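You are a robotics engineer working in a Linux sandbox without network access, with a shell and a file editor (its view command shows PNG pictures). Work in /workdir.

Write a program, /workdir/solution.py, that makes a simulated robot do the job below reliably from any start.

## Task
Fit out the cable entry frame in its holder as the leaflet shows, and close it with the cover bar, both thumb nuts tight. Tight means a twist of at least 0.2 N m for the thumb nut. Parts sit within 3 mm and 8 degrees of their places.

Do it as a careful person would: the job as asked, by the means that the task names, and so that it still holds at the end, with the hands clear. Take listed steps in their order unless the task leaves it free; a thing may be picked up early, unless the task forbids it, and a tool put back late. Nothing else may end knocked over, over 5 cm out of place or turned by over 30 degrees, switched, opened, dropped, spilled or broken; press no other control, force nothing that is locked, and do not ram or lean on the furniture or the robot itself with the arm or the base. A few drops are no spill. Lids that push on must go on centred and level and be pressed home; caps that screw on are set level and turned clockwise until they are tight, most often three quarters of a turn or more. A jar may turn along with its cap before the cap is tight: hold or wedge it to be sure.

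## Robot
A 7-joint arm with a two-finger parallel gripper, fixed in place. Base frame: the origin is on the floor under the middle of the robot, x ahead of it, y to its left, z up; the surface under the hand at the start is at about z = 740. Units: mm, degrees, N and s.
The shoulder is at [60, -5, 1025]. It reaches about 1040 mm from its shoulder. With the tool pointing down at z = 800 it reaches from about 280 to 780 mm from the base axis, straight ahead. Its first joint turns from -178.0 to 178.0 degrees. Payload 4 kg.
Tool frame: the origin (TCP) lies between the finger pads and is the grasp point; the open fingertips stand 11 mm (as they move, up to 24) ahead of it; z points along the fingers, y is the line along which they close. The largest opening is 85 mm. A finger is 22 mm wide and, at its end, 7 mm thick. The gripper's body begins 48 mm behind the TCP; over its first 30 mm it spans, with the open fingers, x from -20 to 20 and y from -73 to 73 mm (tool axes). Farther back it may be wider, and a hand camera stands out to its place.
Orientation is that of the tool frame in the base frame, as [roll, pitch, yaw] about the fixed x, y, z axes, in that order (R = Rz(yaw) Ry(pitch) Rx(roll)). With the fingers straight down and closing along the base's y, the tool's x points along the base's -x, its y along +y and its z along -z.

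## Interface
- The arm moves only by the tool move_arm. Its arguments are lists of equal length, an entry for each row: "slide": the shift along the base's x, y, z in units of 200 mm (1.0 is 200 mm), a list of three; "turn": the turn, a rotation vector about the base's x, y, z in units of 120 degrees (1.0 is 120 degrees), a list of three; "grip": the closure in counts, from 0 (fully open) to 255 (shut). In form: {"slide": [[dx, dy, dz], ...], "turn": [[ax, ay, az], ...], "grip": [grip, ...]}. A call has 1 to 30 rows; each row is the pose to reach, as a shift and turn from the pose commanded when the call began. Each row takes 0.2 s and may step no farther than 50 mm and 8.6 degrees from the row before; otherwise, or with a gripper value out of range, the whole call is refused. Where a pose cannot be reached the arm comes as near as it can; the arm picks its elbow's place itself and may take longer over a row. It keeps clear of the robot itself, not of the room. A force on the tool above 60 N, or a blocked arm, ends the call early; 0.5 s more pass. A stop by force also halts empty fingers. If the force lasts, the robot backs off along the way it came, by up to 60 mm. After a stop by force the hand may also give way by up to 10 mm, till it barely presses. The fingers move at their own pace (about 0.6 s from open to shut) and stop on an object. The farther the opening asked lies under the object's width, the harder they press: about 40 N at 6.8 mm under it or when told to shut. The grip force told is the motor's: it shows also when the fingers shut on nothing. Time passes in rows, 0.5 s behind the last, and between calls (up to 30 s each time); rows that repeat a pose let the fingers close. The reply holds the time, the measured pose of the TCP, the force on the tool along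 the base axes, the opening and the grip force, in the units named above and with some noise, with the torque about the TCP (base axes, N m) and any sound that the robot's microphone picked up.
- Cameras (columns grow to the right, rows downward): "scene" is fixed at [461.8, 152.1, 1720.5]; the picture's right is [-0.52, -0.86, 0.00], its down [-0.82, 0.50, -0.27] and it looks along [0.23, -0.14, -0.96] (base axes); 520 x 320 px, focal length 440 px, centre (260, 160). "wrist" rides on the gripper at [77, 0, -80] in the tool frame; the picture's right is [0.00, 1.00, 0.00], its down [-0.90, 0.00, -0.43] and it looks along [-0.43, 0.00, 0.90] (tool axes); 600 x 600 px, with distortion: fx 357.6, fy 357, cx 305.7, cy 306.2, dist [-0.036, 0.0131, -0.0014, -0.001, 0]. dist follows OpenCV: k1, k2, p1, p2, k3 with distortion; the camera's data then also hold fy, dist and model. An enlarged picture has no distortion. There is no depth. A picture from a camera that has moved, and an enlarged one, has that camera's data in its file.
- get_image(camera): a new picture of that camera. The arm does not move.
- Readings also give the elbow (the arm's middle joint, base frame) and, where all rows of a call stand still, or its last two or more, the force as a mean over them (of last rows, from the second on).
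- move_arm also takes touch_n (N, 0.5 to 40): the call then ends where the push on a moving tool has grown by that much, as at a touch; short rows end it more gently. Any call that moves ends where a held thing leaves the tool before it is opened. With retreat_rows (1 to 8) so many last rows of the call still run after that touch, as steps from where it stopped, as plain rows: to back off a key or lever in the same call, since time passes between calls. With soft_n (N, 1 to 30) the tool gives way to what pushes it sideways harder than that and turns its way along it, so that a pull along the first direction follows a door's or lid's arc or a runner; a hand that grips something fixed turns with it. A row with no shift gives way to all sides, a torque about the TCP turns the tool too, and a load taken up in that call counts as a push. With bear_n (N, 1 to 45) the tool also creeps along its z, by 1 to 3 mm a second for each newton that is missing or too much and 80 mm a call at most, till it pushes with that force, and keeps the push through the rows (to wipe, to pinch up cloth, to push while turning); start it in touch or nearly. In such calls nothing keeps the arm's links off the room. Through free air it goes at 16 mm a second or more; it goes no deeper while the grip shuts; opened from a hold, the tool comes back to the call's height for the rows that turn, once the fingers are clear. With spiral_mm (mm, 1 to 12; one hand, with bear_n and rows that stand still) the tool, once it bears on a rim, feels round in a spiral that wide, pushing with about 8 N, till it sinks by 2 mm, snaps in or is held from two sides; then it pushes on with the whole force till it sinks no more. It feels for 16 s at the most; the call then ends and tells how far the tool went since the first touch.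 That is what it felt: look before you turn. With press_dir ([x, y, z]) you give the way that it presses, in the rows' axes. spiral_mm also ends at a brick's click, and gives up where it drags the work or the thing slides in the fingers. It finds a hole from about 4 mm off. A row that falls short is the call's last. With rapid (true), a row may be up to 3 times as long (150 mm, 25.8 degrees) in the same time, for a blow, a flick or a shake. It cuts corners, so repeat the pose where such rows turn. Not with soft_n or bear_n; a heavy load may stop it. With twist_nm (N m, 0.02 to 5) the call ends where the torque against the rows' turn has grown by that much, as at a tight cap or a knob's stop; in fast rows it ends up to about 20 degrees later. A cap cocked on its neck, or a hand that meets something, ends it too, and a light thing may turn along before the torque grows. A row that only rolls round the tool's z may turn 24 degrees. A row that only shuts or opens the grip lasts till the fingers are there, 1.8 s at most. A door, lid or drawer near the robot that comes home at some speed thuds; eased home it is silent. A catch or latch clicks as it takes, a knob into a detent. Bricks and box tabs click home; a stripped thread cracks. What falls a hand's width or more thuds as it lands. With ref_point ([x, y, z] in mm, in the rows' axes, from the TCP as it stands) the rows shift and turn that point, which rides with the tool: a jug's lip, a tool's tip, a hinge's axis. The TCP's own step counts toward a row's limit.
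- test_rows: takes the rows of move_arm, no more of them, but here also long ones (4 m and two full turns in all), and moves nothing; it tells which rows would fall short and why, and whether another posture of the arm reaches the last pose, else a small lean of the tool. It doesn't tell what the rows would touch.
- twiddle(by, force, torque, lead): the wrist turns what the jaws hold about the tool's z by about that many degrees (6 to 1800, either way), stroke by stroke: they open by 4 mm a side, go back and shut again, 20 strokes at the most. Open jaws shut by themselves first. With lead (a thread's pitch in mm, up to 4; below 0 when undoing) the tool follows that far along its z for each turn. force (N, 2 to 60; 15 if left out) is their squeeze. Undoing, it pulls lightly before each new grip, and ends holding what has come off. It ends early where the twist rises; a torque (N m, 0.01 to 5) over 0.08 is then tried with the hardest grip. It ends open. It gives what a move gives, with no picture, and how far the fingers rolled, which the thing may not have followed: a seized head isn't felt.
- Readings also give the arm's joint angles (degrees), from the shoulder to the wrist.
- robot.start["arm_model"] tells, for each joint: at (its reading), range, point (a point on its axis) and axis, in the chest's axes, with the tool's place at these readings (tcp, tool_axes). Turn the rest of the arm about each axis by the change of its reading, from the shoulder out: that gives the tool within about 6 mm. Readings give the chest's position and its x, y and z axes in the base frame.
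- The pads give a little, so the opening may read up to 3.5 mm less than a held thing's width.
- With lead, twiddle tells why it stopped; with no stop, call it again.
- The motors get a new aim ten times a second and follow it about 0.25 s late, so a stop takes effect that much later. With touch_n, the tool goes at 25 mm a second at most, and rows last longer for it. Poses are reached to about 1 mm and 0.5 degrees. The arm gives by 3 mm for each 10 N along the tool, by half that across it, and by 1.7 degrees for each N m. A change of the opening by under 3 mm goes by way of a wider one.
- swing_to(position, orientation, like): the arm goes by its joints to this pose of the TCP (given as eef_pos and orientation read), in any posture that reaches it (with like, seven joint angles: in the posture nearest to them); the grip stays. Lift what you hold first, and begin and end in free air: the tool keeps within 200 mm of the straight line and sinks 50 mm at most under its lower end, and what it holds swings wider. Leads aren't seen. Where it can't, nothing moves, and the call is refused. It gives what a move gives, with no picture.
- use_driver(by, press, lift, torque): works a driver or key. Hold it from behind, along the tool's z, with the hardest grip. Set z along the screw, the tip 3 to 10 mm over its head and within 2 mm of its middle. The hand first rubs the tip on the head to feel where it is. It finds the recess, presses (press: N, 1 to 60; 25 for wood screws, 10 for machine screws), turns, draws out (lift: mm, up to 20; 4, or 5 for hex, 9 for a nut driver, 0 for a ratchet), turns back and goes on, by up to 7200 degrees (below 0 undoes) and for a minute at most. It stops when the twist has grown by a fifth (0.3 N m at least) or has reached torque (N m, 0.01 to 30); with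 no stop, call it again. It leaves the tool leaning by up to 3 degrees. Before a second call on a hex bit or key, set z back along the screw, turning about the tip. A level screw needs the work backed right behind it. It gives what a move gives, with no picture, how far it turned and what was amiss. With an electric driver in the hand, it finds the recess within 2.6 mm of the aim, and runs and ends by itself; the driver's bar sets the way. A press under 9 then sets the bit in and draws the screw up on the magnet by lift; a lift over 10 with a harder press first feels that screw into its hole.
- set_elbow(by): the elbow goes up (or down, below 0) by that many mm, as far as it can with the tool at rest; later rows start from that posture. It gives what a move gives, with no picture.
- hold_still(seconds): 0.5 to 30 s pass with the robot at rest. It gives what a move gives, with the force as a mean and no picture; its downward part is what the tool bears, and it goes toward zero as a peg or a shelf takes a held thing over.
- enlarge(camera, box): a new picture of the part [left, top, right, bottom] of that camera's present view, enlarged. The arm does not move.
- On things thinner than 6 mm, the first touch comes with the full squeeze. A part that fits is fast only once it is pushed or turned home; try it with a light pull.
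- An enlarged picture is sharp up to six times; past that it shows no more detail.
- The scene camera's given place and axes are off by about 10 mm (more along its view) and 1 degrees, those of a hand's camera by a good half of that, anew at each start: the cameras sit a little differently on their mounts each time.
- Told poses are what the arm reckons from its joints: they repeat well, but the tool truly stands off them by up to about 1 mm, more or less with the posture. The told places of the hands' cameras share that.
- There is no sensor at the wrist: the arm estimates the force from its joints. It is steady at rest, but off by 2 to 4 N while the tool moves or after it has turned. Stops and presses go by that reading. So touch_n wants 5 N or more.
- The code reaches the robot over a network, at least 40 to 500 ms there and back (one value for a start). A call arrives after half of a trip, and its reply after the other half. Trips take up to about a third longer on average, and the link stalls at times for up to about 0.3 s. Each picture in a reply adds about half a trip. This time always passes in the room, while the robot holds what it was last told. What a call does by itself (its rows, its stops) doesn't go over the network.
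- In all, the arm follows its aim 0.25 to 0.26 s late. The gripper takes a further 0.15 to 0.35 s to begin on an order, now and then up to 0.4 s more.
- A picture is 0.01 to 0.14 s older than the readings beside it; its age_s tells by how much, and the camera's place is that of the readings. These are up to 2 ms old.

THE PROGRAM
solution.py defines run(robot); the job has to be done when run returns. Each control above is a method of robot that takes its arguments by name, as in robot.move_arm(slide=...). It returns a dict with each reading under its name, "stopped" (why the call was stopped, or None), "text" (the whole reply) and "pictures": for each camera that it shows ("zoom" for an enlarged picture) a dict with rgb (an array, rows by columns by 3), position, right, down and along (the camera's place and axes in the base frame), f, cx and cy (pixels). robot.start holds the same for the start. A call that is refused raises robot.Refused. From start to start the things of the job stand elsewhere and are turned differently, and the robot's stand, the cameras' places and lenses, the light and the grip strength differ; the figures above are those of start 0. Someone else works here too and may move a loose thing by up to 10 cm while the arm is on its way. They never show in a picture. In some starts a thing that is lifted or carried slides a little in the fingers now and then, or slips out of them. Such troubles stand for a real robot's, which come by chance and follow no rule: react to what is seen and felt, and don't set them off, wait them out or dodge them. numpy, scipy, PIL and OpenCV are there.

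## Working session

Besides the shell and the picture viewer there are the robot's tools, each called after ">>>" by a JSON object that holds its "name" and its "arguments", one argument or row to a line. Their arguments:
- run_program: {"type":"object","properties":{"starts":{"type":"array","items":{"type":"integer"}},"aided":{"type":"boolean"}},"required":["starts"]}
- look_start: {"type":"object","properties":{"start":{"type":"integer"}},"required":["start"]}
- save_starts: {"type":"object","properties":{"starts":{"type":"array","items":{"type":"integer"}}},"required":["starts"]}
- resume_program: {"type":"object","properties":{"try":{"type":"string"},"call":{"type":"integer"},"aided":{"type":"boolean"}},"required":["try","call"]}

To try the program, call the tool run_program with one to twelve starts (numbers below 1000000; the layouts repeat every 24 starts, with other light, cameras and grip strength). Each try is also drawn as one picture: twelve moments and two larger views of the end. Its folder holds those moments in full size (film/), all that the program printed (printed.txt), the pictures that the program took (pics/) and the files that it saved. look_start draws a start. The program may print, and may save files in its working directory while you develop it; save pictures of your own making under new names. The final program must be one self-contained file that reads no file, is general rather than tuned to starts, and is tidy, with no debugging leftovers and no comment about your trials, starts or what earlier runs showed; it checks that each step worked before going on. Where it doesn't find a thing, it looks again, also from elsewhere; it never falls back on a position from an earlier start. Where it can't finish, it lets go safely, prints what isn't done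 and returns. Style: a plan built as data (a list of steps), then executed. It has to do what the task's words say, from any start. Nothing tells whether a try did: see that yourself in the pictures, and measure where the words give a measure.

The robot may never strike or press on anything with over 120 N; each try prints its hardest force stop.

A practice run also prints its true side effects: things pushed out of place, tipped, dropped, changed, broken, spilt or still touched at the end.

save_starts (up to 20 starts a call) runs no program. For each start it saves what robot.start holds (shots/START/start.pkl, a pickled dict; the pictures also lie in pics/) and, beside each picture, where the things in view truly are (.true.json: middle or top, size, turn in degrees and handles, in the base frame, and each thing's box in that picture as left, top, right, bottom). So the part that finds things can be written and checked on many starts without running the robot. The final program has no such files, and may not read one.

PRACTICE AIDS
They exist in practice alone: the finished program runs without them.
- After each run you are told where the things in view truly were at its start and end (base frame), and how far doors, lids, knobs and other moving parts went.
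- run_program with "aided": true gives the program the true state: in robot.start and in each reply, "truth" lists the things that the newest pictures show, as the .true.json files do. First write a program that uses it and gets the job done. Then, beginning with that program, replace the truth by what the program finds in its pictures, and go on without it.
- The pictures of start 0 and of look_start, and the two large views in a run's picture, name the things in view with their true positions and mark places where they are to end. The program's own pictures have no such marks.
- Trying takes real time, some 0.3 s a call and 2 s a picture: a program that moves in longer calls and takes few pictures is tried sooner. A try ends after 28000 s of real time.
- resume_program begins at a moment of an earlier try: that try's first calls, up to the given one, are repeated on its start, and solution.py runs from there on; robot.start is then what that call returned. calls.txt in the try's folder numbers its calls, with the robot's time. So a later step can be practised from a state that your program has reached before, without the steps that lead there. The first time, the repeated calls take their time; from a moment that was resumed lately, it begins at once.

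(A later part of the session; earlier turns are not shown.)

```bash
cd /workdir && cat src/b_vision.py
```

```text
# ---------------------------------------------------------------- pictures

class Picture:
    """A picture without distortion from the hand's camera."""

    def __init__(self, data, tool, mount, opening):
        self.rgb = np.asarray(data["rgb"], np.float32)
        self.smooth = cv2.GaussianBlur(self.rgb, (0, 0), 1.0)
        self.f, self.centre = data["f"], np.array([data["cx"], data["cy"]])
        self.tool, self.camera = tool, tool @ mount
        self.eye = self.camera[:3, 3]
        self.gripper = (gripper_shape(opening), tool)

    def project(self, points, camera=None):
        local = apply(inv(self.camera if camera is None else camera), points)
        return local[..., :2] / local[..., 2:].clip(min=1) * self.f + self.centre

    def at_height(self, pixel, z):
        ray = self.camera[:3, :3] @ np.r_[(pixel - self.centre) / self.f, 1]
        return self.eye + ray * (z - self.eye[2]) / ray[2]

    def scale(self, point):
        """Pixels to the mm at that point."""
        return self.f / max(apply(inv(self.camera), point)[2], 30)

    def contains(self, pixels, margin=0):
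        return ((pixels >= margin) & (pixels < np.array(self.rgb.shape[1::-1]) - 1 - margin)).all(-1)

    def look_up(self, layer, points):
        """The layer's values where the points appear; zero outside the picture."""
        pixels = self.project(points)
        inside = self.contains(pixels)
        index = np.rint(pixels * inside[..., None]).astype(int)
        values = layer[index[..., 1], index[..., 0]]
        values[~inside] = 0
        return values

    def shows(self, points, blockers):
        keep = self.contains(self.project(points), margin=4)
        for shape, where in blockers:
            keep &= ~shape.hides(apply(inv(where), points), apply(inv(where), self.eye))
        return keep

    def outline(self, shape, where, blockers):
        """The edge points that should show, with their normals in the picture and their weights."""
        local, tangents, weights = shape.outline(apply(inv(where), self.eye))
        points = apply(where, local)
        along = self.project(apply(where, local + 0.1 * tangents)) - self.project(points)
        foreshortening = (norm(along, axis=1) / (0.1 * self.scale(where[:3, 3]))).clip(max=1)
        normals = unit(along)[:, ::-1] * (-1, 1)
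        keep = self.shows(points, blockers)
        return local[keep], normals[keep], (weights * foreshortening)[keep]

    @cached_property
    def faintest(self):
        """The least slope of colour that counts as an edge and not as grain."""
        return max(1.8, 2.5 * np.median(norm(np.diff(self.smooth[::4], axis=1), axis=2)))

    def edges_near(self, pixels, normals, reach):
        """How far along each normal the likeliest edge lies, and how clear it is, from 0 to 1."""
        steps = span(reach + 1.5, 0.5)
        profile = 0
        for aside in span(2, 1):
            at = (pixels + aside * normals[:, ::-1] * (-1, 1))[:, None] + steps[:, None] * normals[:, None]
            profile = profile + cv2.remap(self.smooth, at.astype(np.float32), None, cv2.INTER_LINEAR,
                                          borderMode=cv2.BORDER_REPLICATE) / 5
        slope = norm(profile[:, 2:] - profile[:, :-2], axis=2)
        before, here, after = slope[:, :-2], slope[:, 1:-1], slope[:, 2:]
        steps = steps[2:-2]
        peaks = (here > before) & (here >= after) & (here > self.faintest)
        best = (peaks * np.sqrt(here) * np.exp(-1.4 * (steps / reach) ** 2)).argmax(1)
        before, here, after, found = (a[np.arange(len(best)), best] for a in (before, here, after, peaks))
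        fraction = 0.25 * (before - after) / np.minimum(before - 2 * here + after, -1e-6)
        return (steps[best] + fraction) * found, (here / (3 * self.faintest)).clip(max=1) * found

    def edge_field(self, blur):
        """Edges as complex numbers: twice the normal's direction, and a length of up to 1."""
        soft = cv2.GaussianBlur(self.rgb, (0, 0), blur) * 2.5 * blur
        slope = np.gradient(soft, axis=1) + 1j * np.gradient(soft, axis=0)
        strength = np.sqrt((np.abs(slope) ** 2).sum(2)) + 1e-6
        return (slope ** 2).sum(2) / (strength * (strength + 25))


def colour_masks(picture, white, table):
    """Masks by colour name, given how white and the table look in this light."""
    rgb = cv2.GaussianBlur(picture.rgb, (0, 0), 0.8) / white + 1e-3
    hue, saturation, value = cv2.split(cv2.cvtColor(rgb.astype(np.float32), cv2.COLOR_RGB2HSV))
    tint, neutral, table_tint = unit(rgb), unit(np.ones(3)), unit(table / white)
    off_table, off_neutral = norm(tint - table_tint, axis=2), norm(tint - neutral, axis=2)
    bare = (off_table < 0.17) & (off_table < off_neutral)
    value /= np.median(value[bare] if bare.mean() > 0.03 else value)
    lit = value > 0.12
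    return {
        "table": bare & (value > 0.35),
        "red": lit & (saturation > 0.45) & (np.abs(wrapped(hue)) < 18),
        "brass": lit & (saturation > 0.3) & (hue > 22) & (hue < 85),
        "green": lit & (saturation > 0.45) & (hue > 90) & (hue < 142),
        "blue": lit & (saturation > 0.45) & (hue > 205) & (hue < 250),
        "grey": (off_neutral < 0.07) & ~bare & (value > 0.28) & (value < 1.15),
        "black": (value < 0.25) | ((value < 0.65) & (off_neutral < 0.1) & ~bare),
    }


# ---------------------------------------------------------------- fitting shapes to pictures

@dataclass
class Fit:
    """A shape's pose, and the edges of the picture that bear it out."""
    picture: Picture
    where: np.ndarray
    support: float = 0.0  # the share of the expected edges that were found
    points: np.ndarray = None
    pixels: np.ndarray = None
    normals: np.ndarray = None
    weights: np.ndarray = None

    def misses(self, where, camera=None):
        """How far each found edge lies from that of the shape at this pose, in mm."""
        pixels = self.picture.project(apply(where, self.points), camera)
        return ((pixels - self.pixels) * self.normals).sum(1) / self.picture.scale(self.where[:3, 3])


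def solve(misses, weights, values, spread, tolerance, rounds=4):
    """Robust least squares over values that are expected within the spread of zero."""
    prior = np.diag(np.asarray(spread, float) ** -2)
    for _ in range(rounds):
        miss = misses(values)
        slopes = np.array([misses(values + step) - miss for step in 0.01 * np.eye(len(values))]) / 0.01
        weighted = slopes * weights / (tolerance ** 2 + miss ** 2)
        values = values - np.linalg.solve(weighted @ slopes.T + prior, weighted @ miss + prior @ values)
    return values


def refine(picture, shape, guess, blockers, spread, axes=np.eye(3), reach=2.0):
    """Lays the shape on the picture's edges. The spread is the guess's along and about the axes."""
    def place(values):
        return moved(guess, axes @ values[:3], axes @ values[3:])

    scale = picture.scale(guess[:3, 3])
    near = max(0.4, 1.2 / scale)
    values = np.zeros(6)
    for width in np.geomspace(max(reach, 2 * near), 2 * near, 4):
        where = place(values)
        points, normals, weights = picture.outline(shape, where, blockers)
        if len(points) < 15:
            return Fit(picture, guess)
        pixels = picture.project(apply(where, points))
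        offsets, clearness = picture.edges_near(pixels, normals, width * scale)
        fit = Fit(picture, where, 0.0, points, pixels + offsets[:, None] * normals, normals,
                  120 * weights * clearness / weights.sum())
        values = solve(lambda v: fit.misses(place(v)), fit.weights, values, spread, width / 3)
    fit.where = place(values)
    fit.support = np.average((clearness > 0) & (np.abs(fit.misses(fit.where)) < near), weights=weights)
    return fit


def match(picture, shape, guesses, shifts, step, blockers, spread, axes=np.eye(3), keep=3):
    """Tries each guess at each shift, refines the likeliest and gives the best fit."""
    field = picture.edge_field(max(1.0, 0.45 * step * picture.scale(guesses[0][:3, 3])))
    ranked = []
    for guess in guesses:
        points, normals, weights = picture.outline(shape, guess, blockers)
        if len(points) < 15:
            continue
        some = slice(None, None, max(1, len(points) // 120))
        edges = picture.look_up(field, apply(guess, points[some]) + shifts[:, None])
        agreement = (edges * (normals[some] @ (1, -1j)) ** 2).real
        scores = np.average(agreement, axis=1, weights=weights[some])
        for _ in range(2):
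            best = scores.argmax()
            ranked.append((scores[best], moved(guess, shifts[best])))
            scores[norm(shifts - shifts[best], axis=1) < 2.5 * step] = -1
    ranked.sort(key=lambda entry: -entry[0])
    fits = [refine(picture, shape, guess, blockers, spread, axes, 1.5 * step) for _, guess in ranked[:keep]]
    return max(fits, key=lambda fit: fit.support, default=Fit(picture, guesses[0]))


def find_pads(picture, opening):
    """Where the tool seems to be from a camera that may sit askew on its mount."""
    axes, fit = picture.camera[:3, :3], Fit(picture, picture.tool)
    for extent, step in ((21, 1.5), (2, 1)):
        guesses = [moved(fit.where, turn=turn * axes[:, 2]) for turn in span(1.5, 1.5)]
        shifts = lattice(span(extent, step), span(extent, step), span(1.7 * extent, 2 * step)) @ axes.T
        fit = match(picture, pads_shape(opening), guesses, shifts, step, [], [5] * 3 + [0.6] * 3, keep=6)
    return fit


def calibrate(mount, pad_fits, frame_fits):
    """The camera's pose on the tool and the level frame's pose that suit all fits together."""
    seen = frame_fits[-1].where
    frame = pose(seen[:3, 3], rot(bearing(seen[:3, 0]) * Z))

    def unpack(values):
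        return moved(mount, values[:3], values[3:6]), moved(frame, values[6:9], values[9] * Z)

    def misses(values):
        camera, where = unpack(values)
        return np.concatenate([fit.misses(np.eye(4), camera) for fit in pad_fits]
                              + [fit.misses(where, fit.picture.tool @ camera) for fit in frame_fits])

    weights = np.concatenate([3 * fit.weights for fit in pad_fits] + [fit.weights for fit in frame_fits])
    values = np.zeros(10)
    for tolerance in (5, 1, 0.3):
        values = solve(misses, weights, values, [8] * 3 + [1] * 3 + [20] * 4, tolerance)
    return unpack(values)


class Survey:
    """A picture taken straight down from high up, sorted into table, parts and larger things."""

    def __init__(self, picture, table_z, white):
        self.picture, self.table_z = picture, table_z
        self.scale = picture.f / (picture.eye[2] - table_z)
        self.in_sight = ~self.silhouette(*picture.gripper, margin=8)
        self.table_colour = np.median(picture.rgb[self.in_sight], axis=0)
        masks = colour_masks(picture, white, self.table_colour)
        self.large = self._wider_than(~masks["table"], 95) & self.in_sight
        self.masks = {name: mask & self.in_sight & ~self.large for name, mask in masks.items()}
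        self.depth_in_large = self._depth(self.large)
        self.free_around = self._depth(cv2.medianBlur(np.uint8(self.masks["table"]), 5))

    def _depth(self, mask):
        return cv2.distanceTransform(np.uint8(mask), cv2.DIST_L2, 5) / self.scale

    def _wider_than(self, mask, width):
        """The parts of the mask that are so wide, if it goes on beyond the picture."""
        rim = int(width * self.scale)
        closed = cv2.morphologyEx(np.uint8(mask), cv2.MORPH_CLOSE, np.ones((3, 3)))
        cores = self._depth(np.pad(closed, rim, constant_values=1)) > width / 2
        return (self._depth(~cores) <= width / 2 + 2)[rim:-rim, rim:-rim]

    def silhouette(self, shape, where, margin=2):
        mask = np.zeros(self.picture.rgb.shape[:2], np.uint8)
        for box in shape.hulls:
            corners = apply(where, lattice(*box.T))
            if apply(inv(self.picture.camera), corners)[:, 2].min() > 10:
                cv2.fillConvexPoly(mask, cv2.convexHull(np.int32(self.picture.project(corners))), 1)
        return cv2.dilate(mask, np.ones((2 * margin + 1,) * 2)) > 0

    def blobs(self, colour, size, known=()):
        """The middles of the patches that might be a thing of this size, the likeliest first."""
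        mask = self.masks[colour].copy()
        for shape, where in known:
            mask &= ~self.silhouette(shape, where)
        mask = cv2.morphologyEx(np.uint8(mask), cv2.MORPH_CLOSE, np.ones((3, 3)))
        mask = cv2.morphologyEx(mask, cv2.MORPH_OPEN, np.ones((5, 5)))
        found = []
        for contour in cv2.findContours(mask, cv2.RETR_EXTERNAL, cv2.CHAIN_APPROX_SIMPLE)[0]:
            middle, sides, _ = cv2.minAreaRect(contour)
            ratios = (np.sort(sides) + 1) / self.scale / 1.15 / np.sort(size[:2])
            oddness = np.abs(np.log(ratios)).sum() + 1 - cv2.contourArea(contour) / max(np.prod(sides), 1)
            if oddness < 2:
                found.append((oddness, middle))
        return [np.array(middle) for _, middle in sorted(found)]

    def value_at(self, layer, points, height=0):
        return self.picture.look_up(layer, points * (1, 1, 0) + (self.table_z + height) * Z)

    def overlap(self, points, loose):
        """How deep the points reach into the leaning leaflet or the loose parts."""
        heights = (2 * self.value_at(self.depth_in_large, points)).clip(max=270)
        for part in loose:
            mask, height = self.masks[part.colour], part.size[2]
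            under = self.value_at(mask, points) & self.value_at(mask, points, height)
            heights = np.maximum(heights, height * under)
        return ((self.table_z + heights + 8 - points[:, 2]) * (heights > 0)).max(initial=0)
```

```bash
cd /workdir && cat src/c_hand.py src/d_grasp.py
```

```text
# ---------------------------------------------------------------- the hand

SHOULDER = np.array([60.0, -5.0, 1025.0])
WRIST = np.array([0.0, 0.0, -309.5])  # in the tool's frame
REACH = (280, 720)                    # from the shoulder to the wrist
PITCHES = (-32, 58)                   # beyond these, the camera or the wrist meets the table
FULLY_OPEN = 85.0


class Setback(Exception):
    """Something went wrong that another attempt may mend."""


def attitude(heading, pitch=0.0, roll=0.0):
    """The tool's axes. Pitch is about the line along which the fingers close and raises the camera."""
    return Rotation.from_euler("ZXY", [heading, roll, pitch], degrees=True).as_matrix() @ DOWN


def angles(axes):
    """The heading, pitch and roll of the tool's axes."""
    level = axes[:3, :3] @ DOWN
    return np.array([bearing(level[:, 1]) - 90, bearing((level[2, 2], -level[2, 0])),
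                     90 - angle(level[:, 1], Z)])


def easy_heading(point):
    """The heading at which the last joint is in the middle of its range."""
    return bearing(point - SHOULDER) - 180


def stretch(tool):
    return norm(apply(tool, WRIST) - SHOULDER)


def drawn_in(tool):
    """The tool's pose, drawn towards the shoulder if the arm would be stretched too far."""
    inward = unit((SHOULDER - apply(tool, WRIST)) * (1, 1, 0))
    return moved(tool, inward * 1.1 * max(0, stretch(tool) - REACH[1] - 4))


def at_level(tool, z):
    return drawn_in(moved(tool, (z - tool[2, 3]) * Z))


def hand_points(opening):
    """Points on the outside of the gripper and its camera."""
    shape = gripper_shape(opening)
    shape.block((-20, 20), (-64, 64), (-80, -48))
    shape.block((40, 100), (-25, 25), (-110, -62))
    return shape.points


def camera_pose(data):
    axes = np.c_[data["right"], data["down"], data["along"]]
    return pose(data["position"], Rotation.from_matrix(axes).as_matrix())


class Hand:
    """The arm, the gripper and the camera on it."""

    def __init__(self, robot):
        self.robot, self.reading = robot, robot.start
        self.aim, self.grip = self.tool, 0  # as last commanded
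        self.lens = robot.start["pictures"]["wrist"]
        self.mount = self.told_mount = inv(self.tool) @ camera_pose(self.lens)

    @property
    def tool(self):
        axes = Rotation.from_euler("xyz", self.reading["orientation"], degrees=True).as_matrix()
        return pose(self.reading["eef_pos"], axes)

    @property
    def opening(self):
        return self.reading["grip_width"]

    @property
    def elbow_up(self):
        return abs(self.reading["joint angles"][2]) < 20

    def _follow(self, path, **options):
        reply = self.reading = self.robot.move_arm(
            slide=[((row[:3, 3] - self.aim[:3, 3]) / 200).tolist() for row in path],
            turn=[(rotvec(row[:3, :3] @ self.aim[:3, :3].T) / 120).tolist() for row in path],
            grip=[self.grip] * len(path), **options)
        end, tool = path[-1], self.tool
        shift, turn = tool[:3, 3] - end[:3, 3], rotvec(tool[:3, :3] @ end[:3, :3].T)
        arrived = not reply["stopped"] and "out of reach" not in reply["text"] and norm(shift) < 10
        self.aim = moved(end, 0.25 * shift, 0.25 * turn) if arrived else tool
        return arrived

    def move(self, target, opening=None, pace=40, **options):
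        """Goes straight there at so many mm a row. Tells whether nothing stopped it."""
        if opening is not None:
            self.grip = int(round(255 * np.clip(1 - opening / FULLY_OPEN, 0, 1)))
        start, end = self.aim[:3, 3], target[:3, 3]
        first, last = angles(self.aim), angles(target)
        first[0] = wrapped(first[0], easy_heading(start) + self.reading["joint angles"][6])
        slight = abs(wrapped(last[0] - first[0])) < 20
        last[0] = wrapped(last[0], first[0] if slight else easy_heading(end))
        rows = 1 + int(max(norm(end - start) / pace, np.abs(last - first).sum() / 8))
        path = [drawn_in(pose(start + share * (end - start), attitude(*first + share * (last - first))))
                for share in np.arange(1, rows + 1) / rows]
        legs = (path[i:i + 28] for i in range(0, rows, 28))
        return all(self._follow(leg + leg[-1:] * 2, **options) for leg in legs)

    def go(self, target, opening=None, pace=40):
        if not self.move(target, opening, pace):
            raise Setback("the arm was stopped on its way")

    def feel(self, target, force=8):
        """Goes slowly towards the target until it touches something. Gives the way that is left."""
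        self.move(target, pace=3, touch_n=force)
        return norm(self.tool[:3, 3] - target[:3, 3])

    def set_opening(self, opening):
        self.move(self.aim, opening)

    def raise_elbow(self):
        """Undoes the sideways drift of the elbow that comes with turning the hand."""
        if not self.elbow_up:
            self.reading = self.robot.set_elbow(by=100)

    def go_aloft(self, target):
        """Goes to a pose in free air and ends there with the elbow up."""
        arrived = self.move(target, FULLY_OPEN)
        self.raise_elbow()
        if not (arrived and self.elbow_up):
            orientation = Rotation.from_matrix(target[:3, :3]).as_euler("xyz", degrees=True)
            self.reading = self.robot.swing_to(position=target[:3, 3].tolist(), orientation=orientation.tolist(),
                                               like=[float(bearing(target[:3, 3])), 20, 0, 70, 0, 75, 0])
            self.aim = self.tool
            self.go(target)

    def look(self, centre=None, radius=None):
        """A picture of all that the camera sees, or an enlarged one of a ball in the room."""
        size = np.array(self.lens["rgb"].shape[1::-1])
        corner, sides = np.zeros(2), size
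        if centre is not None:
            local = apply(inv(self.tool @ self.mount), centre)
            scale = self.lens["f"] / max(local[2], 30)
            sides = np.full(2, int(np.clip(2 * radius * scale, size.max() / 6, size.min())))
            middle = local[:2] * scale + (self.lens["cx"], self.lens["cy"])
            corner = np.clip(middle - sides / 2, 0, size - sides).astype(int)
        box = [int(value) for value in (*corner, *(corner + sides))]
        data = self.robot.enlarge(camera="wrist", box=box)["pictures"]["zoom"]
        axes = camera_pose(data)[:3, :3] @ self.told_mount[:3, :3].T
        return Picture(data, pose(self.tool[:3, 3], axes), self.mount, self.opening)

    def spin(self, degrees, torque, lead):
        """Spins what is between the fingers clockwise. Gives how far, and whether it came to a stop."""
        self.reading = self.robot.twiddle(by=degrees, torque=torque, lead=lead)
        self.aim = self.tool
        return self.reading["fingers rolled"], bool(self.reading["stopped"])

    def wring(self):
        """Turns clockwise with the hardest grip for one stroke. Gives the twist that was withstood."""
        opening, twists = self.opening, []
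        self.set_opening(0)
        for _ in range(16):
            self._follow([moved(self.aim, turn=-7 * Z)])
            twists.append(self.reading["torque"][2])
        self.set_opening(opening)
        return np.mean(twists[4:])


# ---------------------------------------------------------------- grasps

LEAN_AT_FRAME = 14  # the most that the hand may lean as it puts a part in
FINGER_ROOM = 10    # by how much the fingers open wider than a part


@dataclass
class Grasp:
    tool: np.ndarray
    width: float


def squared(part, held, excess):
    """The part's pose in the hand once the fingers have shut on it, with so much excess width."""
    axes = held[:3, :3]
    if part.round:
        across = unit(Y - axes[:, 2] * axes[1, 2])
    else:
        across = max([*axes.T, *-axes.T], key=lambda axis: axis[1])
    turn = turn_onto(across, Y) * (excess < 0.6, 1, 1)
    return moved(held, -held[1, 3] * Y, turn)


def facing(part, held):
    """Of the poses in the hand that look alike, the one that is most nearly square with the tool."""
    if part.round:
        return pose(held[:3, 3], rot(turn_onto(-Z, held[:3, 2])) @ DOWN)
    alike = [held] + [held @ pose(axes=rot(180 * axis)) for axis in (X, Y, Z)]
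    return max(alike, key=lambda other: np.trace(other[:3, :3] @ DOWN))


def righting(part, held):
    """The pitch and roll of the tool at which the part, held with these axes, stands upright."""
    options = []
    for side in (1,) if part.round else SIDES:
        up = DOWN @ held[:3, 2] * side
        roll = 90 - angle(up, Y)
        pitch = wrapped(bearing((up[2], -up[0])), np.mean(PITCHES)) if abs(roll) < 60 else 0.0
        options.append((pitch, roll))
    return min(options, key=lambda option: abs(option[0] - np.mean(PITCHES)))


def goes_in(part, held):
    """Whether the part, held with these axes, can be put in without a new grasp."""
    lengthwise = part.round or abs(held[1, 1]) > 0.9
    return lengthwise and norm(righting(part, held)) <= LEAN_AT_FRAME


def awkwardness(part, held):
    """A cost for the leaning or the new grasps that a part held with these axes will need."""
    pitch, roll = righting(part, held)
    if goes_in(part, held):
        return np.hypot(pitch, roll)
    return 30 + abs(pitch - np.clip(pitch, *PITCHES)) + abs(roll)


def approaches(part, where, final_heading):
    """The tool axes at which the fingers can close on the part, each with its cost and width."""
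    if part.round:
        turns = [rot(turn * Z) for turn in range(0, 360, 15)]
    else:
        turns = Rotation.create_group("O").as_matrix()
    found = []
    for turn in turns:
        width = part.size[1] if part.round else np.abs(turn[:, 1]) @ part.size
        heading, square, roll = angles(where[:3, :3] @ turn @ DOWN)
        twist = abs(wrapped(heading - easy_heading(where[:3, 3])))
        if width > 60 or abs(roll) > 46 or twist > 155 or (abs(square) > 46 and not part.round):
            continue
        pitches = {*np.clip(square + span(24, 6), *PITCHES), *np.linspace(*PITCHES, 4)}
        for pitch, skew in product(pitches, span(24, 4)):
            cost = awkwardness(part, attitude(heading, pitch, roll).T @ where[:3, :3])
            cost += 1.5 * abs(skew) + 0.05 * (abs(pitch) + 4 * abs(roll + skew))
            cost += 0.03 * abs(wrapped(heading - final_heading))
            found.append((cost, (heading, pitch, roll + skew), width))
    return sorted(found)


def choose_grasp(part, where, frame, crowding):
    """The grasp within reach that is least awkward and keeps the hand clearest of other things."""
    middle = where[:3, 3]
    floor = max(frame[2, 3], apply(where, part.shape.points)[:, 2].min() - part.room_below)
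    best, least = None, np.inf
    for cost, bearings, width in approaches(part, where, bearing(frame[:3, 0])):
        if cost >= least:
            break
        axes = attitude(*bearings)
        tool = pose(middle + axes[:, 2] * (part.grip_depth - fingertip(width)), axes)
        if not REACH[0] < stretch(tool) < REACH[1]:
            continue
        points = apply(tool, hand_points(width + FINGER_ROOM))
        rise = max(0, floor + 2 - points[:, 2].min())
        for extra in (0, 0.4 * part.grip_depth, 0.8 * part.grip_depth):
            total = cost + 1.5 * (rise + extra) + 15 * crowding(points + (rise + extra) * Z)
            if total < least:
                best, least = Grasp(moved(tool, (rise + extra) * Z), width), total
    if best is None:
        raise Setback(f"the {part.name} is out of reach")
    return best
```

```bash
cd /workdir && cat src/e_job.py
```

```text
# ---------------------------------------------------------------- the job

TRAVEL = 150  # the TCP's height over the table on its way
VIEWPOINTS = ((585, 50), (430, 0), (520, 290), (520, -240))  # from where the table is searched
FRAME_VIEWS = ((0, 25), (45, -10), (90, 0), (140, -20))       # turn and pitch; the last shows the seats
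NUDGES = ((0, 0), (0, 0), (0.7, 0), (-0.7, 0), (0, 1), (0, -1), (1.4, 0), (-1.4, 0))
TIGHT, THREAD_LEAD = 0.2, 1.0
NUT_GRIP = 3.5  # how far the fingertips reach past a nut's middle as they turn it
ATTEMPTS = 8


class Job:
    """What is known of the table, and the things that can be done on it."""

    def __init__(self, robot):
        self.hand = Hand(robot)
        self.table_z, self.white = 740.0, np.full(3, 255.0)
        self.frame = self.survey = None
        self.fitted = {}   # shapes and poses of the parts that are in, by their places
        self.begun = set()  # places that a part has been brought to
        self.held = None   # the pose of the part in the fingers, in the tool's frame
        self.width = 0.0   # of that part

    # ---- seeing

    def assembly(self):
        return [(FRAME, self.frame), *self.fitted.values()]

    def surveys(self):
        for x, y in VIEWPOINTS:
            self.hand.go_aloft(pose((x, y, self.table_z + 380), attitude(-180, 16)))
            self.survey = Survey(self.hand.look(), self.table_z, self.white)
            yield self.survey

    def face(self, point, turn, pitch):
        """Brings the point before the camera, clear of the fingers."""
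        axes = attitude(easy_heading(point) + turn, pitch)
        self.hand.go(pose(point - 130 * axes[:, 2], axes), FULLY_OPEN)

    def likeness(self, part, fit, blockers):
        """From 0 to 1: how well both the edges and the colour bear the fit out."""
        points = apply(fit.where, part.shape.filling)
        points = points[fit.picture.shows(points, blockers)]
        if len(points) < 10:
            return 0.0
        mask = colour_masks(fit.picture, self.white, self.survey.table_colour)[part.colour]
        return fit.support * min(1, 3 * fit.picture.look_up(mask, points).mean())

    def find_frame(self, _):
        """Finds the frame, and with it the camera's true pose on the hand and the look of white."""
        hand = self.hand
        for survey in self.surveys():
            top = survey.picture
            pads = find_pads(top, hand.opening)
            if pads.support < 0.8:
                continue
            hand.mount = inv(pads.where) @ top.camera
            for pixel in survey.blobs("black", (148, 25))[:4]:
                foot = top.at_height(pixel, self.table_z + 40) - 40 * Z
                picture = hand.look(foot + 40 * Z, 125)
                fit = match(picture, FRAME, [pose(foot, rot(yaw * Z)) for yaw in range(0, 360, 4)],
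                            lattice(span(24, 3), span(24, 3), [0]), 3, [picture.gripper], [8, 8, 5, 1, 1, 5], keep=6)
                if fit.support > 0.5 and self.measure_frame(fit, pads):
                    return
        raise Setback("the frame is not to be seen")

    def measure_frame(self, fit, pads):
        hand, fits = self.hand, []
        for view in FRAME_VIEWS:
            middle = apply(fit.where, 45 * Z)
            self.face(middle, *view)
            picture = hand.look(middle, 125)
            fit = match(picture, FRAME, [fit.where, moved(fit.where, turn=180 * Z)],
                        lattice(span(12, 2), span(12, 2), span(9, 3)), 2, [picture.gripper], [5] * 3 + [2] * 3)
            if fit.support < 0.5:
                return False
            fits.append(fit)
        mount, frame = calibrate(hand.mount, [pads], fits)
        if any(np.median(np.abs(fit.misses(frame, fit.picture.tool @ mount))) > 0.8 for fit in fits):
            return False
        hand.mount, self.frame, self.table_z = mount, frame, frame[2, 3]
        label = apply(fit.where, lattice(span(30, 1), span(4.5, 1.5) - 30, [8.3]))
        self.white = np.percentile(picture.look_up(picture.smooth, label), 70, axis=0)
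        return True

    def inspect(self, part, point):
        """The pose of such a part lying at about that point, or None."""
        picture = self.hand.look(point, part.radius + 18)
        blockers = [picture.gripper] + self.assembly()
        ray = (picture.eye - point) / (picture.eye - point)[2]
        yaws = np.arange(0, 360 if part.round else 180, 160 / part.radius)
        guesses = [pose(point, rot(yaw * Z) @ rest) for rest in part.rests
                   for yaw in (yaws[:1] if part.round and abs(rest[2, 2]) > 0.5 else yaws)]
        shifts = lattice(span(9, 1.5), span(9, 1.5), span(10, 10)) @ np.array([X, Y, ray])
        fit = match(picture, part.shape, guesses, shifts, 1.5, blockers, [5, 5, 5, 2, 2, 10], keep=6)
        return fit.where if self.likeness(part, fit, blockers) > 0.45 else None

    def find(self, part):
        for survey in self.surveys():
            for pixel in survey.blobs(part.colour, part.size, self.assembly())[:4]:
                where = self.inspect(part, survey.picture.at_height(pixel, self.table_z + 18))
                if where is not None:
                    return where
        raise Setback(f"the {part.name} is not to be seen")

    def measure_held(self, part):
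        """Looks how the part sits in the fingers."""
        self.check_hold(part)
        picture = self.hand.look(apply(self.hand.tool, self.held[:3, 3]), 1.15 * part.radius + 12)
        excess = self.hand.opening - self.width
        guess, axes = picture.tool @ squared(part, self.held, excess), picture.tool[:3, :3]
        blockers = [picture.gripper] + self.assembly()
        spread = [3, 0.3, 3, 0.1 if excess < 0.6 else 5, 5, 0.3]
        kept = refine(picture, part.shape, guess, blockers, spread, axes, reach=1)
        guesses = [moved(guess, turn=tilt * axes[:, 1]) for tilt in span(24, 100 / part.radius)]
        slid = match(picture, part.shape, guesses, lattice(span(10, 1), [0], span(10, 1)) @ axes.T, 1,
                     blockers, spread, axes, keep=5)
        fit = slid if slid.support > kept.support + 0.03 else kept
        if fit.support < 0.55:
            raise Setback(f"the {part.name} can't be made out in the fingers")
        self.held = inv(picture.tool) @ fit.where

    def frame_from_here(self, part):
        """The frame's pose as the camera sees it now, so that its errors and the part's cancel."""
        picture = self.hand.look(apply(self.frame, 45 * Z), 125)
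        blockers = [picture.gripper, (part.shape, picture.tool @ self.held), *self.fitted.values()]
        fit = refine(picture, FRAME, self.frame, blockers, [1, 1, 0.1, 0.02, 0.02, 0.3], reach=1.5)
        return fit.where if fit.support > 0.45 else self.frame

    def height_over(self, place):
        """How far over its seat the part stands in its guides; None if it isn't there."""
        part, seat = place.part, self.frame @ place.seat
        self.face(seat[:3, 3], *FRAME_VIEWS[-1])
        picture = self.hand.look(seat[:3, 3], part.radius + 25)
        blockers = [picture.gripper] + self.assembly()
        heights = np.arange(-1, part.mouth - place.foot - 2)
        fit = match(picture, part.shape, [seat], lattice([0], [0], heights), 1, blockers, [1, 1, 3, 2, 2, 1])
        off = inv(seat) @ fit.where
        if self.likeness(part, fit, blockers) > 0.45 and norm(off[:2, 3]) < 3 and angle(off[:3, 2], Z) < 8:
            return off[2, 3]
        return None

    def crowding(self, points, part):
        """How far these points of the hand reach into things other than the part."""
        clearance = min(shape.distance(apply(inv(where), points)) for shape, where in self.assembly())
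        placed = [place.part for place in self.fitted]
        loose = [other for other in (GREY, BLUE, GREEN, RED) if other not in placed + [part]]
        return max(0, 2 - clearance) + 0.2 * self.survey.overlap(points, loose)

    # ---- handling

    def holding(self):
        return self.held is not None and -3 < self.hand.opening - self.width < 4

    def check_hold(self, part):
        if not self.holding():
            raise Setback(f"the {part.name} is not in the fingers")

    def rise(self):
        """Goes straight up out of whatever is near, then to the height for travelling."""
        hand, level = self.hand, self.table_z + TRAVEL
        if hand.aim[2, 3] < level - 40:
            hand.move(moved(hand.aim, 25 * Z), pace=10)
        if hand.aim[2, 3] < level - 5:
            hand.move(at_level(hand.aim, level), pace=25)

    def release(self):
        self.held = None
        self.hand.set_opening(max(self.width, self.hand.opening) + FINGER_ROOM)
        self.hand.move(self.hand.aim @ pose(-30 * Z), pace=10)
        self.rise()

    def pick(self, part):
        hand, where = self.hand, self.find(part)
        for _ in range(4):
            grasp = choose_grasp(part, where, self.frame, lambda points: self.crowding(points, part))
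            hover = grasp.tool @ pose(-60 * Z)
            off = inv(hover) @ hand.tool
            if norm(off[:3, 3]) < 12 and norm(rotvec(off[:3, :3])) < 20:
                break
            self.rise()
            hand.go(at_level(hover, self.table_z + TRAVEL), grasp.width + 30)
            hand.go(hover, pace=20)
            where = self.inspect(part, where[:3, 3])
            if where is None:
                raise Setback(f"the {part.name} is no longer where it was")
        hand.go(grasp.tool @ pose(-45 * Z), grasp.width + FINGER_ROOM)
        if hand.feel(grasp.tool, force=10) > 5:
            raise Setback(f"the fingers met something on their way to the {part.name}")
        hand.set_opening(0)
        self.held, self.width = squared(part, inv(hand.tool) @ where, hand.opening - grasp.width), grasp.width
        self.check_hold(part)
        self.rise()
        self.measure_held(part)

    def free_spot(self, part):
        """A bare spot of the table, handy for the arm."""
        spots = lattice(np.arange(450, 620, 10), span(300, 10), [self.table_z])
        room = self.survey.value_at(self.survey.free_around, spots)
        room = np.minimum(room, [FRAME.distance(spot[None]) for spot in apply(inv(self.frame), spots)])
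        return spots[(room.clip(max=part.radius + 70) - 0.05 * norm(spots - self.hand.tool[:3, 3], axis=1)).argmax()]

    def set_down(self, part):
        """Puts the held part on the table, as nearly upright as the hand can lean."""
        hand, spot = self.hand, self.free_spot(part)
        pitch, roll = righting(part, self.held)
        options = []
        for turn in span(150, 30):
            tool = pose(spot, attitude(easy_heading(spot) + turn, np.clip(pitch, *PITCHES), np.clip(roll, -40, 40)))
            points = apply(tool @ self.held, part.shape.points)
            tool = moved(tool, spot - (*points[:, :2].mean(0), points[:, 2].min()))
            crowding = self.crowding(apply(tool, hand_points(self.width + FINGER_ROOM)), part)
            options.append((20 * crowding + abs(stretch(tool) - 520) / 10, turn, tool))
        tool = min(options)[2]
        self.rise()
        hand.go(at_level(tool, self.table_z + TRAVEL))
        hand.go(moved(tool, 30 * Z), pace=20)
        hand.feel(moved(tool, -5 * Z))
        self.release()

    def let_go(self, part):
        """Empties the hand safely and takes it clear."""
        if self.holding():
            self.set_down(part)
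        elif self.held is not None:
            self.release()
        self.rise()

    def line_up(self, place, nudge):
        """Brings the held part just over its guides. Gives the pose of its seat."""
        hand, part = self.hand, place.part
        above = pose((part.mouth - place.foot + 5) * Z)
        seat = self.frame @ place.seat
        for _ in range(4):
            self.measure_held(part)
            if not goes_in(part, self.held):
                raise Setback(f"the {part.name} has turned in the fingers")
            held = facing(part, self.held)
            off = inv(seat @ above) @ hand.tool @ held
            if norm(off[:3, 3]) < 5:
                seat = self.frame_from_here(part) @ place.seat @ pose((*nudge, 0))
            hand.feel(seat @ above @ inv(held), force=10)
            if norm(off[:3, 3]) < 2 and angle(off[:3, 2], Z) < 2:
                break
        return seat

    def put_in(self, place):
        """Lowers the held part down its guides and lets it go."""
        hand, part = self.hand, place.part
        self.begun.add(place)
        over = self.frame @ place.seat @ inv(facing(part, self.held))
        hand.move(at_level(over, self.table_z + TRAVEL))
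        for nudge in NUDGES:
            seat = self.line_up(place, nudge)
            start = hand.aim
            hand.feel(moved(seat, -1.5 * Z) @ inv(facing(part, self.held)))
            self.check_hold(part)
            if part.caught < 10:  # a slide in the fingers could pass for that much
                self.measure_held(part)
            foot = place.foot + (inv(seat) @ hand.tool @ self.held)[2, 3]
            if foot < part.mouth - part.caught:
                self.release()
                return
            hand.move(start, pace=5)
        raise Setback(f"the {part.name} doesn't go in")

    def around(self, place, height, depth):
        """The tool's pose with the fingers so deep around a part that stands so high in its guides."""
        return self.frame @ place.seat @ pose((height - depth + fingertip(place.part.size[1])) * Z, DOWN)

    def reach_for(self, place, height, depth):
        hand, tool = self.hand, self.around(place, height, depth)
        hand.go(at_level(tool, self.table_z + TRAVEL), place.part.size[1] + FINGER_ROOM)
        if hand.feel(tool, force=10) > 3:
            raise Setback(f"the fingers met something on their way to the {place.part.name}")

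    def press_home(self, place, height):
        self.reach_for(place, height, place.part.grip_depth)
        self.hand.set_opening(0)
        self.hand.feel(moved(self.hand.aim, -(height + 5) * Z), force=20)
        self.release()

    # ---- steps

    def insert(self, place):
        """Sees to it that the part is in. Gives how far over its seat it stands."""
        part = place.part
        self.fitted.pop(place, None)
        height = self.height_over(place) if place in self.begun else None
        if height is None:
            self.pick(part)
            if not goes_in(part, self.held):
                raise Setback(f"the {part.name} needs another grasp")
            self.put_in(place)
            height = self.height_over(place)
        if height is not None and height > part.proud:
            self.press_home(place, height)
            height = self.height_over(place)
        if height is None or height > part.proud:
            raise Setback(f"the {part.name} is not in its seat")
        self.fitted[place] = (part.shape, moved(self.frame @ place.seat, height * part.round * Z))
        return height

    def tighten(self, place):
        hand, height = self.hand, self.insert(place)
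        self.reach_for(place, height, NUT_GRIP)
        while height > 0.1:
            hand.raise_elbow()
            rolled, stopped = hand.spin(min(900, 360 * height / THREAD_LEAD), 1.25 * TIGHT, THREAD_LEAD)
            height -= THREAD_LEAD * max(rolled, 90) / 360
            hand.go(self.around(place, height, NUT_GRIP))
            if stopped:
                break
        firm = 0  # how many strokes in a row the nut has withstood
        for _ in range(6):
            hand.go(self.around(place, height, NUT_GRIP))
            firm = firm + 1 if hand.wring() >= TIGHT else 0
            if firm == 2:
                break
        self.rise()
        if self.insert(place) > 2 or firm < 2:
            raise Setback("the thumb nut is not tight on the bar")

    def carry_out(self, step):
        """Tries the step until it has worked. Tells whether it has."""
        troubles = (Setback, self.hand.robot.Refused)
        for _ in range(ATTEMPTS):
            try:
                step.action(self, step.place)
                return True
            except troubles as trouble:
                print(f"{step.name}: {trouble}")
            for _ in range(3):
                with suppress(*troubles):
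                    self.let_go(step.place and step.place.part)
                    break
        return False


# ---------------------------------------------------------------- the plan

@dataclass(frozen=True)
class Place:
    """Where a part belongs: how far along the frame, and the height of its foot."""
    part: Part
    x: float
    foot: float

    @property
    def seat(self):
        return pose((self.x, 0, self.foot + self.part.size[2] / 2))


@dataclass(frozen=True)
class Step:
    name: str
    action: Callable
    place: Place = None


FIRST_NUT, SECOND_NUT = (Place(NUT, side * STUD_X, RIM + BAR_HEIGHT) for side in SIDES)
PLAN = [
    Step("find the frame", Job.find_frame),
    Step("fit the grey grommet", Job.insert, Place(GREY, -39.2, FLOOR)),
    Step("fit the green grommet", Job.insert, Place(GREEN, -4.05, FLOOR)),
    Step("fit the red grommet", Job.insert, Place(RED, -4.05, FLOOR + GREEN.size[2])),
    Step("fit the blue grommet", Job.insert, Place(BLUE, 31.1, FLOOR)),
    Step("fit the cover bar", Job.insert, Place(BAR, 0, RIM)),
    Step("put on the first thumb nut", Job.insert, FIRST_NUT),
    Step("tighten the first thumb nut", Job.tighten, FIRST_NUT),
    Step("put on the second thumb nut", Job.insert, SECOND_NUT),
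    Step("tighten the second thumb nut", Job.tighten, SECOND_NUT),
]


def run(robot):
    job = Job(robot)
    for index, step in enumerate(PLAN):
        if not job.carry_out(step):
            print("Not done:", "; ".join(left.name for left in PLAN[index:]))
            return
    print("The frame is fitted out and closed, and both thumb nuts are tight.")
```

```bash
cd /workdir && cat src/z_dev.py; echo ------; cat dev/x.py | cut -c1-220
```

```text
# ================= practice hooks
import pickle as _pk, time as _tm
np.set_printoptions(precision=1, suppress=True, linewidth=200)
_S = dict(n=0, truth={}, log=None, k=0, calls=0, cache={})
def _log(*a):
    if _S['log'] is None: _S['log'] = open('log.txt', 'w')
    print(*a, file=_S['log'], flush=True)
def _truth(name):
    return [(t['centre'], t['yaw'], t['tilt']) for t in _S['truth'].get(name, [])]
class _Robot:
    def __init__(s, r): s.r = r; s.start = r.start; s.Refused = r.Refused; s.start = r.start if 'wrist' in r.start['pictures'] else dict(r.hold_still(seconds=.5), pictures=r.get_image(camera='wrist')['pictures'])
    def __getattr__(s, n):
        f = getattr(s.r, n)
        def g(**k):
            _S['calls'] += 1
            r = f(**k)
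            if r.get('truth') and n == 'enlarge':
                _S['truth'] = {}
                for t in r['truth']: _S['truth'].setdefault(t['name'], []).append(t)
            if n == 'enlarge': _S['n'] += 1
            if 'eef_pos' in r:
                _S['gf'] = max(_S.get('gf', 0), r['gripper_force'])
                ex = [l[:75] for l in r['text'].split('\n') if l.split(':')[0] not in ('time','eef_pos','orientation','ft_force','torque','grip_width','gripper_force','joint angles','elbow','chest position','chest axes','mean force',"joints allow a turn about the tool's z of")]
                ax = Rotation.from_euler('xyz', r['orientation'], degrees=True).as_matrix()
                _log('  #%d' % _S['calls'], n[:4], k.get('touch_n', ''), 't', r['time'], r['eef_pos'], angles(ax), 'F', np.array(r.get('mean force', r['ft_force'])), 'Tz', r['torque'][2], 'w', r['grip_width'], 'j3/7', int(r['joint angles'][2]), int(r['joint angles'][6]), *ex)
            return r
        return g
def _draw(fit, shape, bl, tag):
    p = fit.picture; size = 400
    im = cv2.resize(np.uint8(p.rgb[..., ::-1]), (size, size), interpolation=cv2.INTER_AREA)
    P, _, _ = p.outline(shape, fit.where, bl)
    for u in p.project(apply(fit.where, P))[::2]: cv2.circle(im, tuple(int(v) for v in np.rint(((u + .5) * size / 600 - .5) * 8)), 5, (255, 0, 255), -1, cv2.LINE_AA, 3)
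    _S['k'] += 1
    cv2.imwrite('f%03d_%s.jpg' % (_S['k'], tag), im)
    return _S['k']
_look = Hand.look
def _look2(s, *a):
    p = _look(s, *a); p.n = _S['n']; _S['pic'] = p
    with open('shots.pkl', 'ab') as f: _pk.dump(dict(n=p.n, call=_S['calls'], f=p.f, cx=p.centre[0], cy=p.centre[1], tool=p.tool, mount=s.mount, w=s.opening, truth=_S['truth'], args=a, state=_state(_S['job'])), f)
    return p
Hand.look = _look2
def _state(j):
    idx = lambda pl: [st.place for st in PLAN].index(pl)
    return dict(frame=j.frame, white=j.white, table_z=j.table_z, held=j.held, width=j.width, table=j.survey and j.survey.table_colour, fitted={idx(k): v[1] for k, v in j.fitted.items()}, step=_S.get('step'))
_lik = Job.likeness
def _lik2(s, part, fit, bl):
    import sys
    v = _lik(s, part, fit, bl); who = sys._getframe(1).f_code.co_name
    k = _draw(fit, part.shape, bl, who[:7] + '_' + part.colour); w = fit.where
    ex = ''
    if who == 'measure_held':
        h = facing(part, inv(fit.picture.tool) @ w); ex = 'held %s %s' % (h[:3, 3], rotvec(h[:3, :3] @ DOWN))
    _log('FIT f%03d p%d' % (k, fit.picture.n), who, part.colour, 'sup %.2f lik %.2f' % (fit.support, v), w[:3, 3], 'yaw %.1f tilt %.1f' % (wrapped(bearing(w[:3, 0]), -90, 180), angle(w[:3, 2], Z)), ex, _truth(part.name))
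    return v
Job.likeness = _lik2
_match = match
def match(picture, shape, guesses, shifts, step, blockers, *a, **k):
    f = _match(picture, shape, guesses, shifts, step, blockers, *a, **k)
    if shape is FRAME or not blockers:
        _log('FIT f%03d' % _draw(f, shape, blockers, 'frame'), 'frame' if shape is FRAME else 'pads', 'sup %.2f' % f.support, f.where[:3, 3], round(bearing(f.where[:3, 0]), 1))
    return f
def _wrap(name, show):
    f = getattr(Job, name)
    def g(s, *a, **k):
        r = f(s, *a, **k); _log(name.upper(), show(s, r, *a)); return r
    setattr(Job, name, g)
_wrap('measure_frame', lambda s, r, *a: r and '%s %.2f mount %s white %s' % (s.frame[:3, 3], bearing(s.frame[:3, 0]), s.hand.mount[:3, 3], s.white))
_wrap('frame_from_here', lambda s, r, *a: '%s %.2f' % ((inv(s.frame) @ r)[:3, 3].round(2).tolist(), bearing((inv(s.frame) @ r)[:3, 0])))
_wrap('height_over', lambda s, r, pl: '%s %s' % (pl.part.colour, r if r is None else round(r, 1)))
_wrap('line_up', lambda s, r, pl, n: '%s %s' % (pl.part.colour, n))
_mh = Job.measure_held
def _mh2(s, part):
    _mh(s, part); p = _S['pic']; bl = [p.gripper] + s.assembly(); w = p.tool @ s.held
    fit = refine(p, part.shape, w, bl, [1e-3] * 6, reach=.5); h = facing(part, s.held)
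    _log('FIT f%03d p%d' % (_draw(fit, part.shape, bl, 'held_' + part.colour), p.n), 'held', part.colour, 'sup %.2f lik %.2f' % (fit.support, fit.support), w[:3, 3], 'held', h[:3, 3], rotvec(h[:3, :3] @ DOWN), _truth(part.name))
Job.measure_held = _mh2
_wr = Hand.wring
def _wr2(s):
    r = _wr(s); _log('WRING %.2f grip %.0f' % (r, _S.get('gf', 0))); return r
Hand.wring = _wr2
_co = Job.carry_out
def _co2(s, step):
    _S['job'] = s; _S['step'] = PLAN.index(step); _log('STEP', step.name, 'cpu %.0f' % _tm.process_time()); return _co(s, step)
Job.carry_out = _co2
_si = Setback.__init__
def _si2(s, m): _log('SETBACK', m); _si(s, m)
Setback.__init__ = _si2
_run = run
def run(robot): _run(_Robot(robot))
------


def _restored(robot):
    job=Job(_Robot(robot)); _S['job']=job
    job.hand.mount=np.array([[0.0019094940390442354, -0.9024182498948162, -0.4308568858557236, 80.64483422950886], [0.999983247885786, 0.0040774482402138905, -0.004108328570571449, 0.41498125092138466], [0.00546422732966
    for i,w in {1: [[-0.000314993812599396, 0.9999999503894478, 0.0, 690.1748527182804], [-0.9999999503894479, -0.0003149938125993958, 0.0, 88.6733652213033], [0.0, 0.0, 1.0000000000000002, 784.9883836084399], [0.0, 0.0,
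    return job

def run(robot):
    job=_restored(robot); h=job.hand; rng=np.random.default_rng(1)
    def tr(): return [(t['centre'],t['tilt']) for t in robot.get_image(camera='scene')['truth'] if t['name']=='thumb nut']
    todo=[(40,20),(40,20),(80,20),(80,20),(120,20),(120,20),(120,40),(120,40)]
    for _ in range(16):
        if not todo: break
        try:
            job.pick(NUT)
            if not goes_in(NUT,job.held): raise Setback('regrasp')
            ht,pace=todo.pop(0); z=740+ht+26
            h.go(pose((560,-100,890),attitude(-100))); h.go(pose((560,-100,z),attitude(-100,rng.uniform(-6,6))))
            h.move(pose((560,150,z),h.aim[:3,:3]),40,pace); h.robot.hold_still(seconds=3); job.held=None; job.rise()
            h.go(pose((450,300,1000),attitude(-100)))
            print('drop',ht,pace,tr())
        except Setback as e:
            print(e); job.let_go(NUT)
```

>>> {"name": "resume_program", "arguments": {
  "try": "016_start5",
  "call": 154,
  "aided": true
}}

```text
start 5: the program ran to its end; ended at 724 s after 211 calls; force stops 0; side effects: none; picture: runs/018_start5/film.png
truly, at the start (base frame, mm): large grey grommet middle [590.0, 188.0, 761.0], turned -85.0 degrees; large blue grommet middle [563.0, 15.0, 761.0], turned -111.0 degrees; small green grommet middle [659.0, 247.0, 750.0], turned -96.0 degrees; small red grommet middle [556.0, -192.0, 750.0], turned -91.0 degrees; cover bar middle [748.0, 278.0, 761.0], turned -116.0 degrees; thumb nut middle [743.0, -131.0, 755.0], turned -116.0 degrees; thumb nut middle [718.0, -181.0, 755.0], turned -116.0 degrees
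truly, at the end (base frame, mm): large grey grommet middle [690.0, 90.0, 785.0], turned -90.0 degrees; large blue grommet middle [690.0, 19.0, 785.0], turned -90.0 degrees; small green grommet middle [690.0, 55.0, 774.0], turned -90.0 degrees; small red grommet middle [690.0, 55.0, 795.0], turned -90.0 degrees; cover bar middle [690.0, 50.0, 811.0], turned -90.0 degrees; thumb nut middle [743.0, -131.0, 755.0], turned -116.0 degrees; thumb nut middle [570.0, -40.0, 747.0], turned 94.0 degrees; bar rest middle [748.0, 278.0, 748.0], turned -116.0 degrees; entry frame middle [690.0, 50.0, 790.0], turned -90.0 degrees
drop 40 20 [([743.0, -131.0, 755.0], 0), ([560.0, -76.0, 747.0], 0)]
drop 40 20 [([743.0, -131.0, 755.0], 0), ([576.0, -32.0, 747.0], 180)]
drop 80 20 [([743.0, -131.0, 755.0], 0), ([560.0, -86.0, 747.0], 180)]
drop 80 20 [([743.0, -131.0, 755.0], 0), ([542.0, -77.0, 747.0], 0)]
drop 120 20 [([743.0, -131.0, 755.0], 0), ([513.0, -98.0, 747.0], 180)]
drop 120 20 [([743.0, -131.0, 755.0], 0), ([560.0, -63.0, 747.0], 180)]
the thumb nut is not in the fingers
regrasp
drop 120 40 [([743.0, -131.0, 755.0], 0), ([581.0, -49.0, 747.0], 0)]
drop 120 40 [([743.0, -131.0, 755.0], 0), ([570.0, -40.0, 747.0], 180)]
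```

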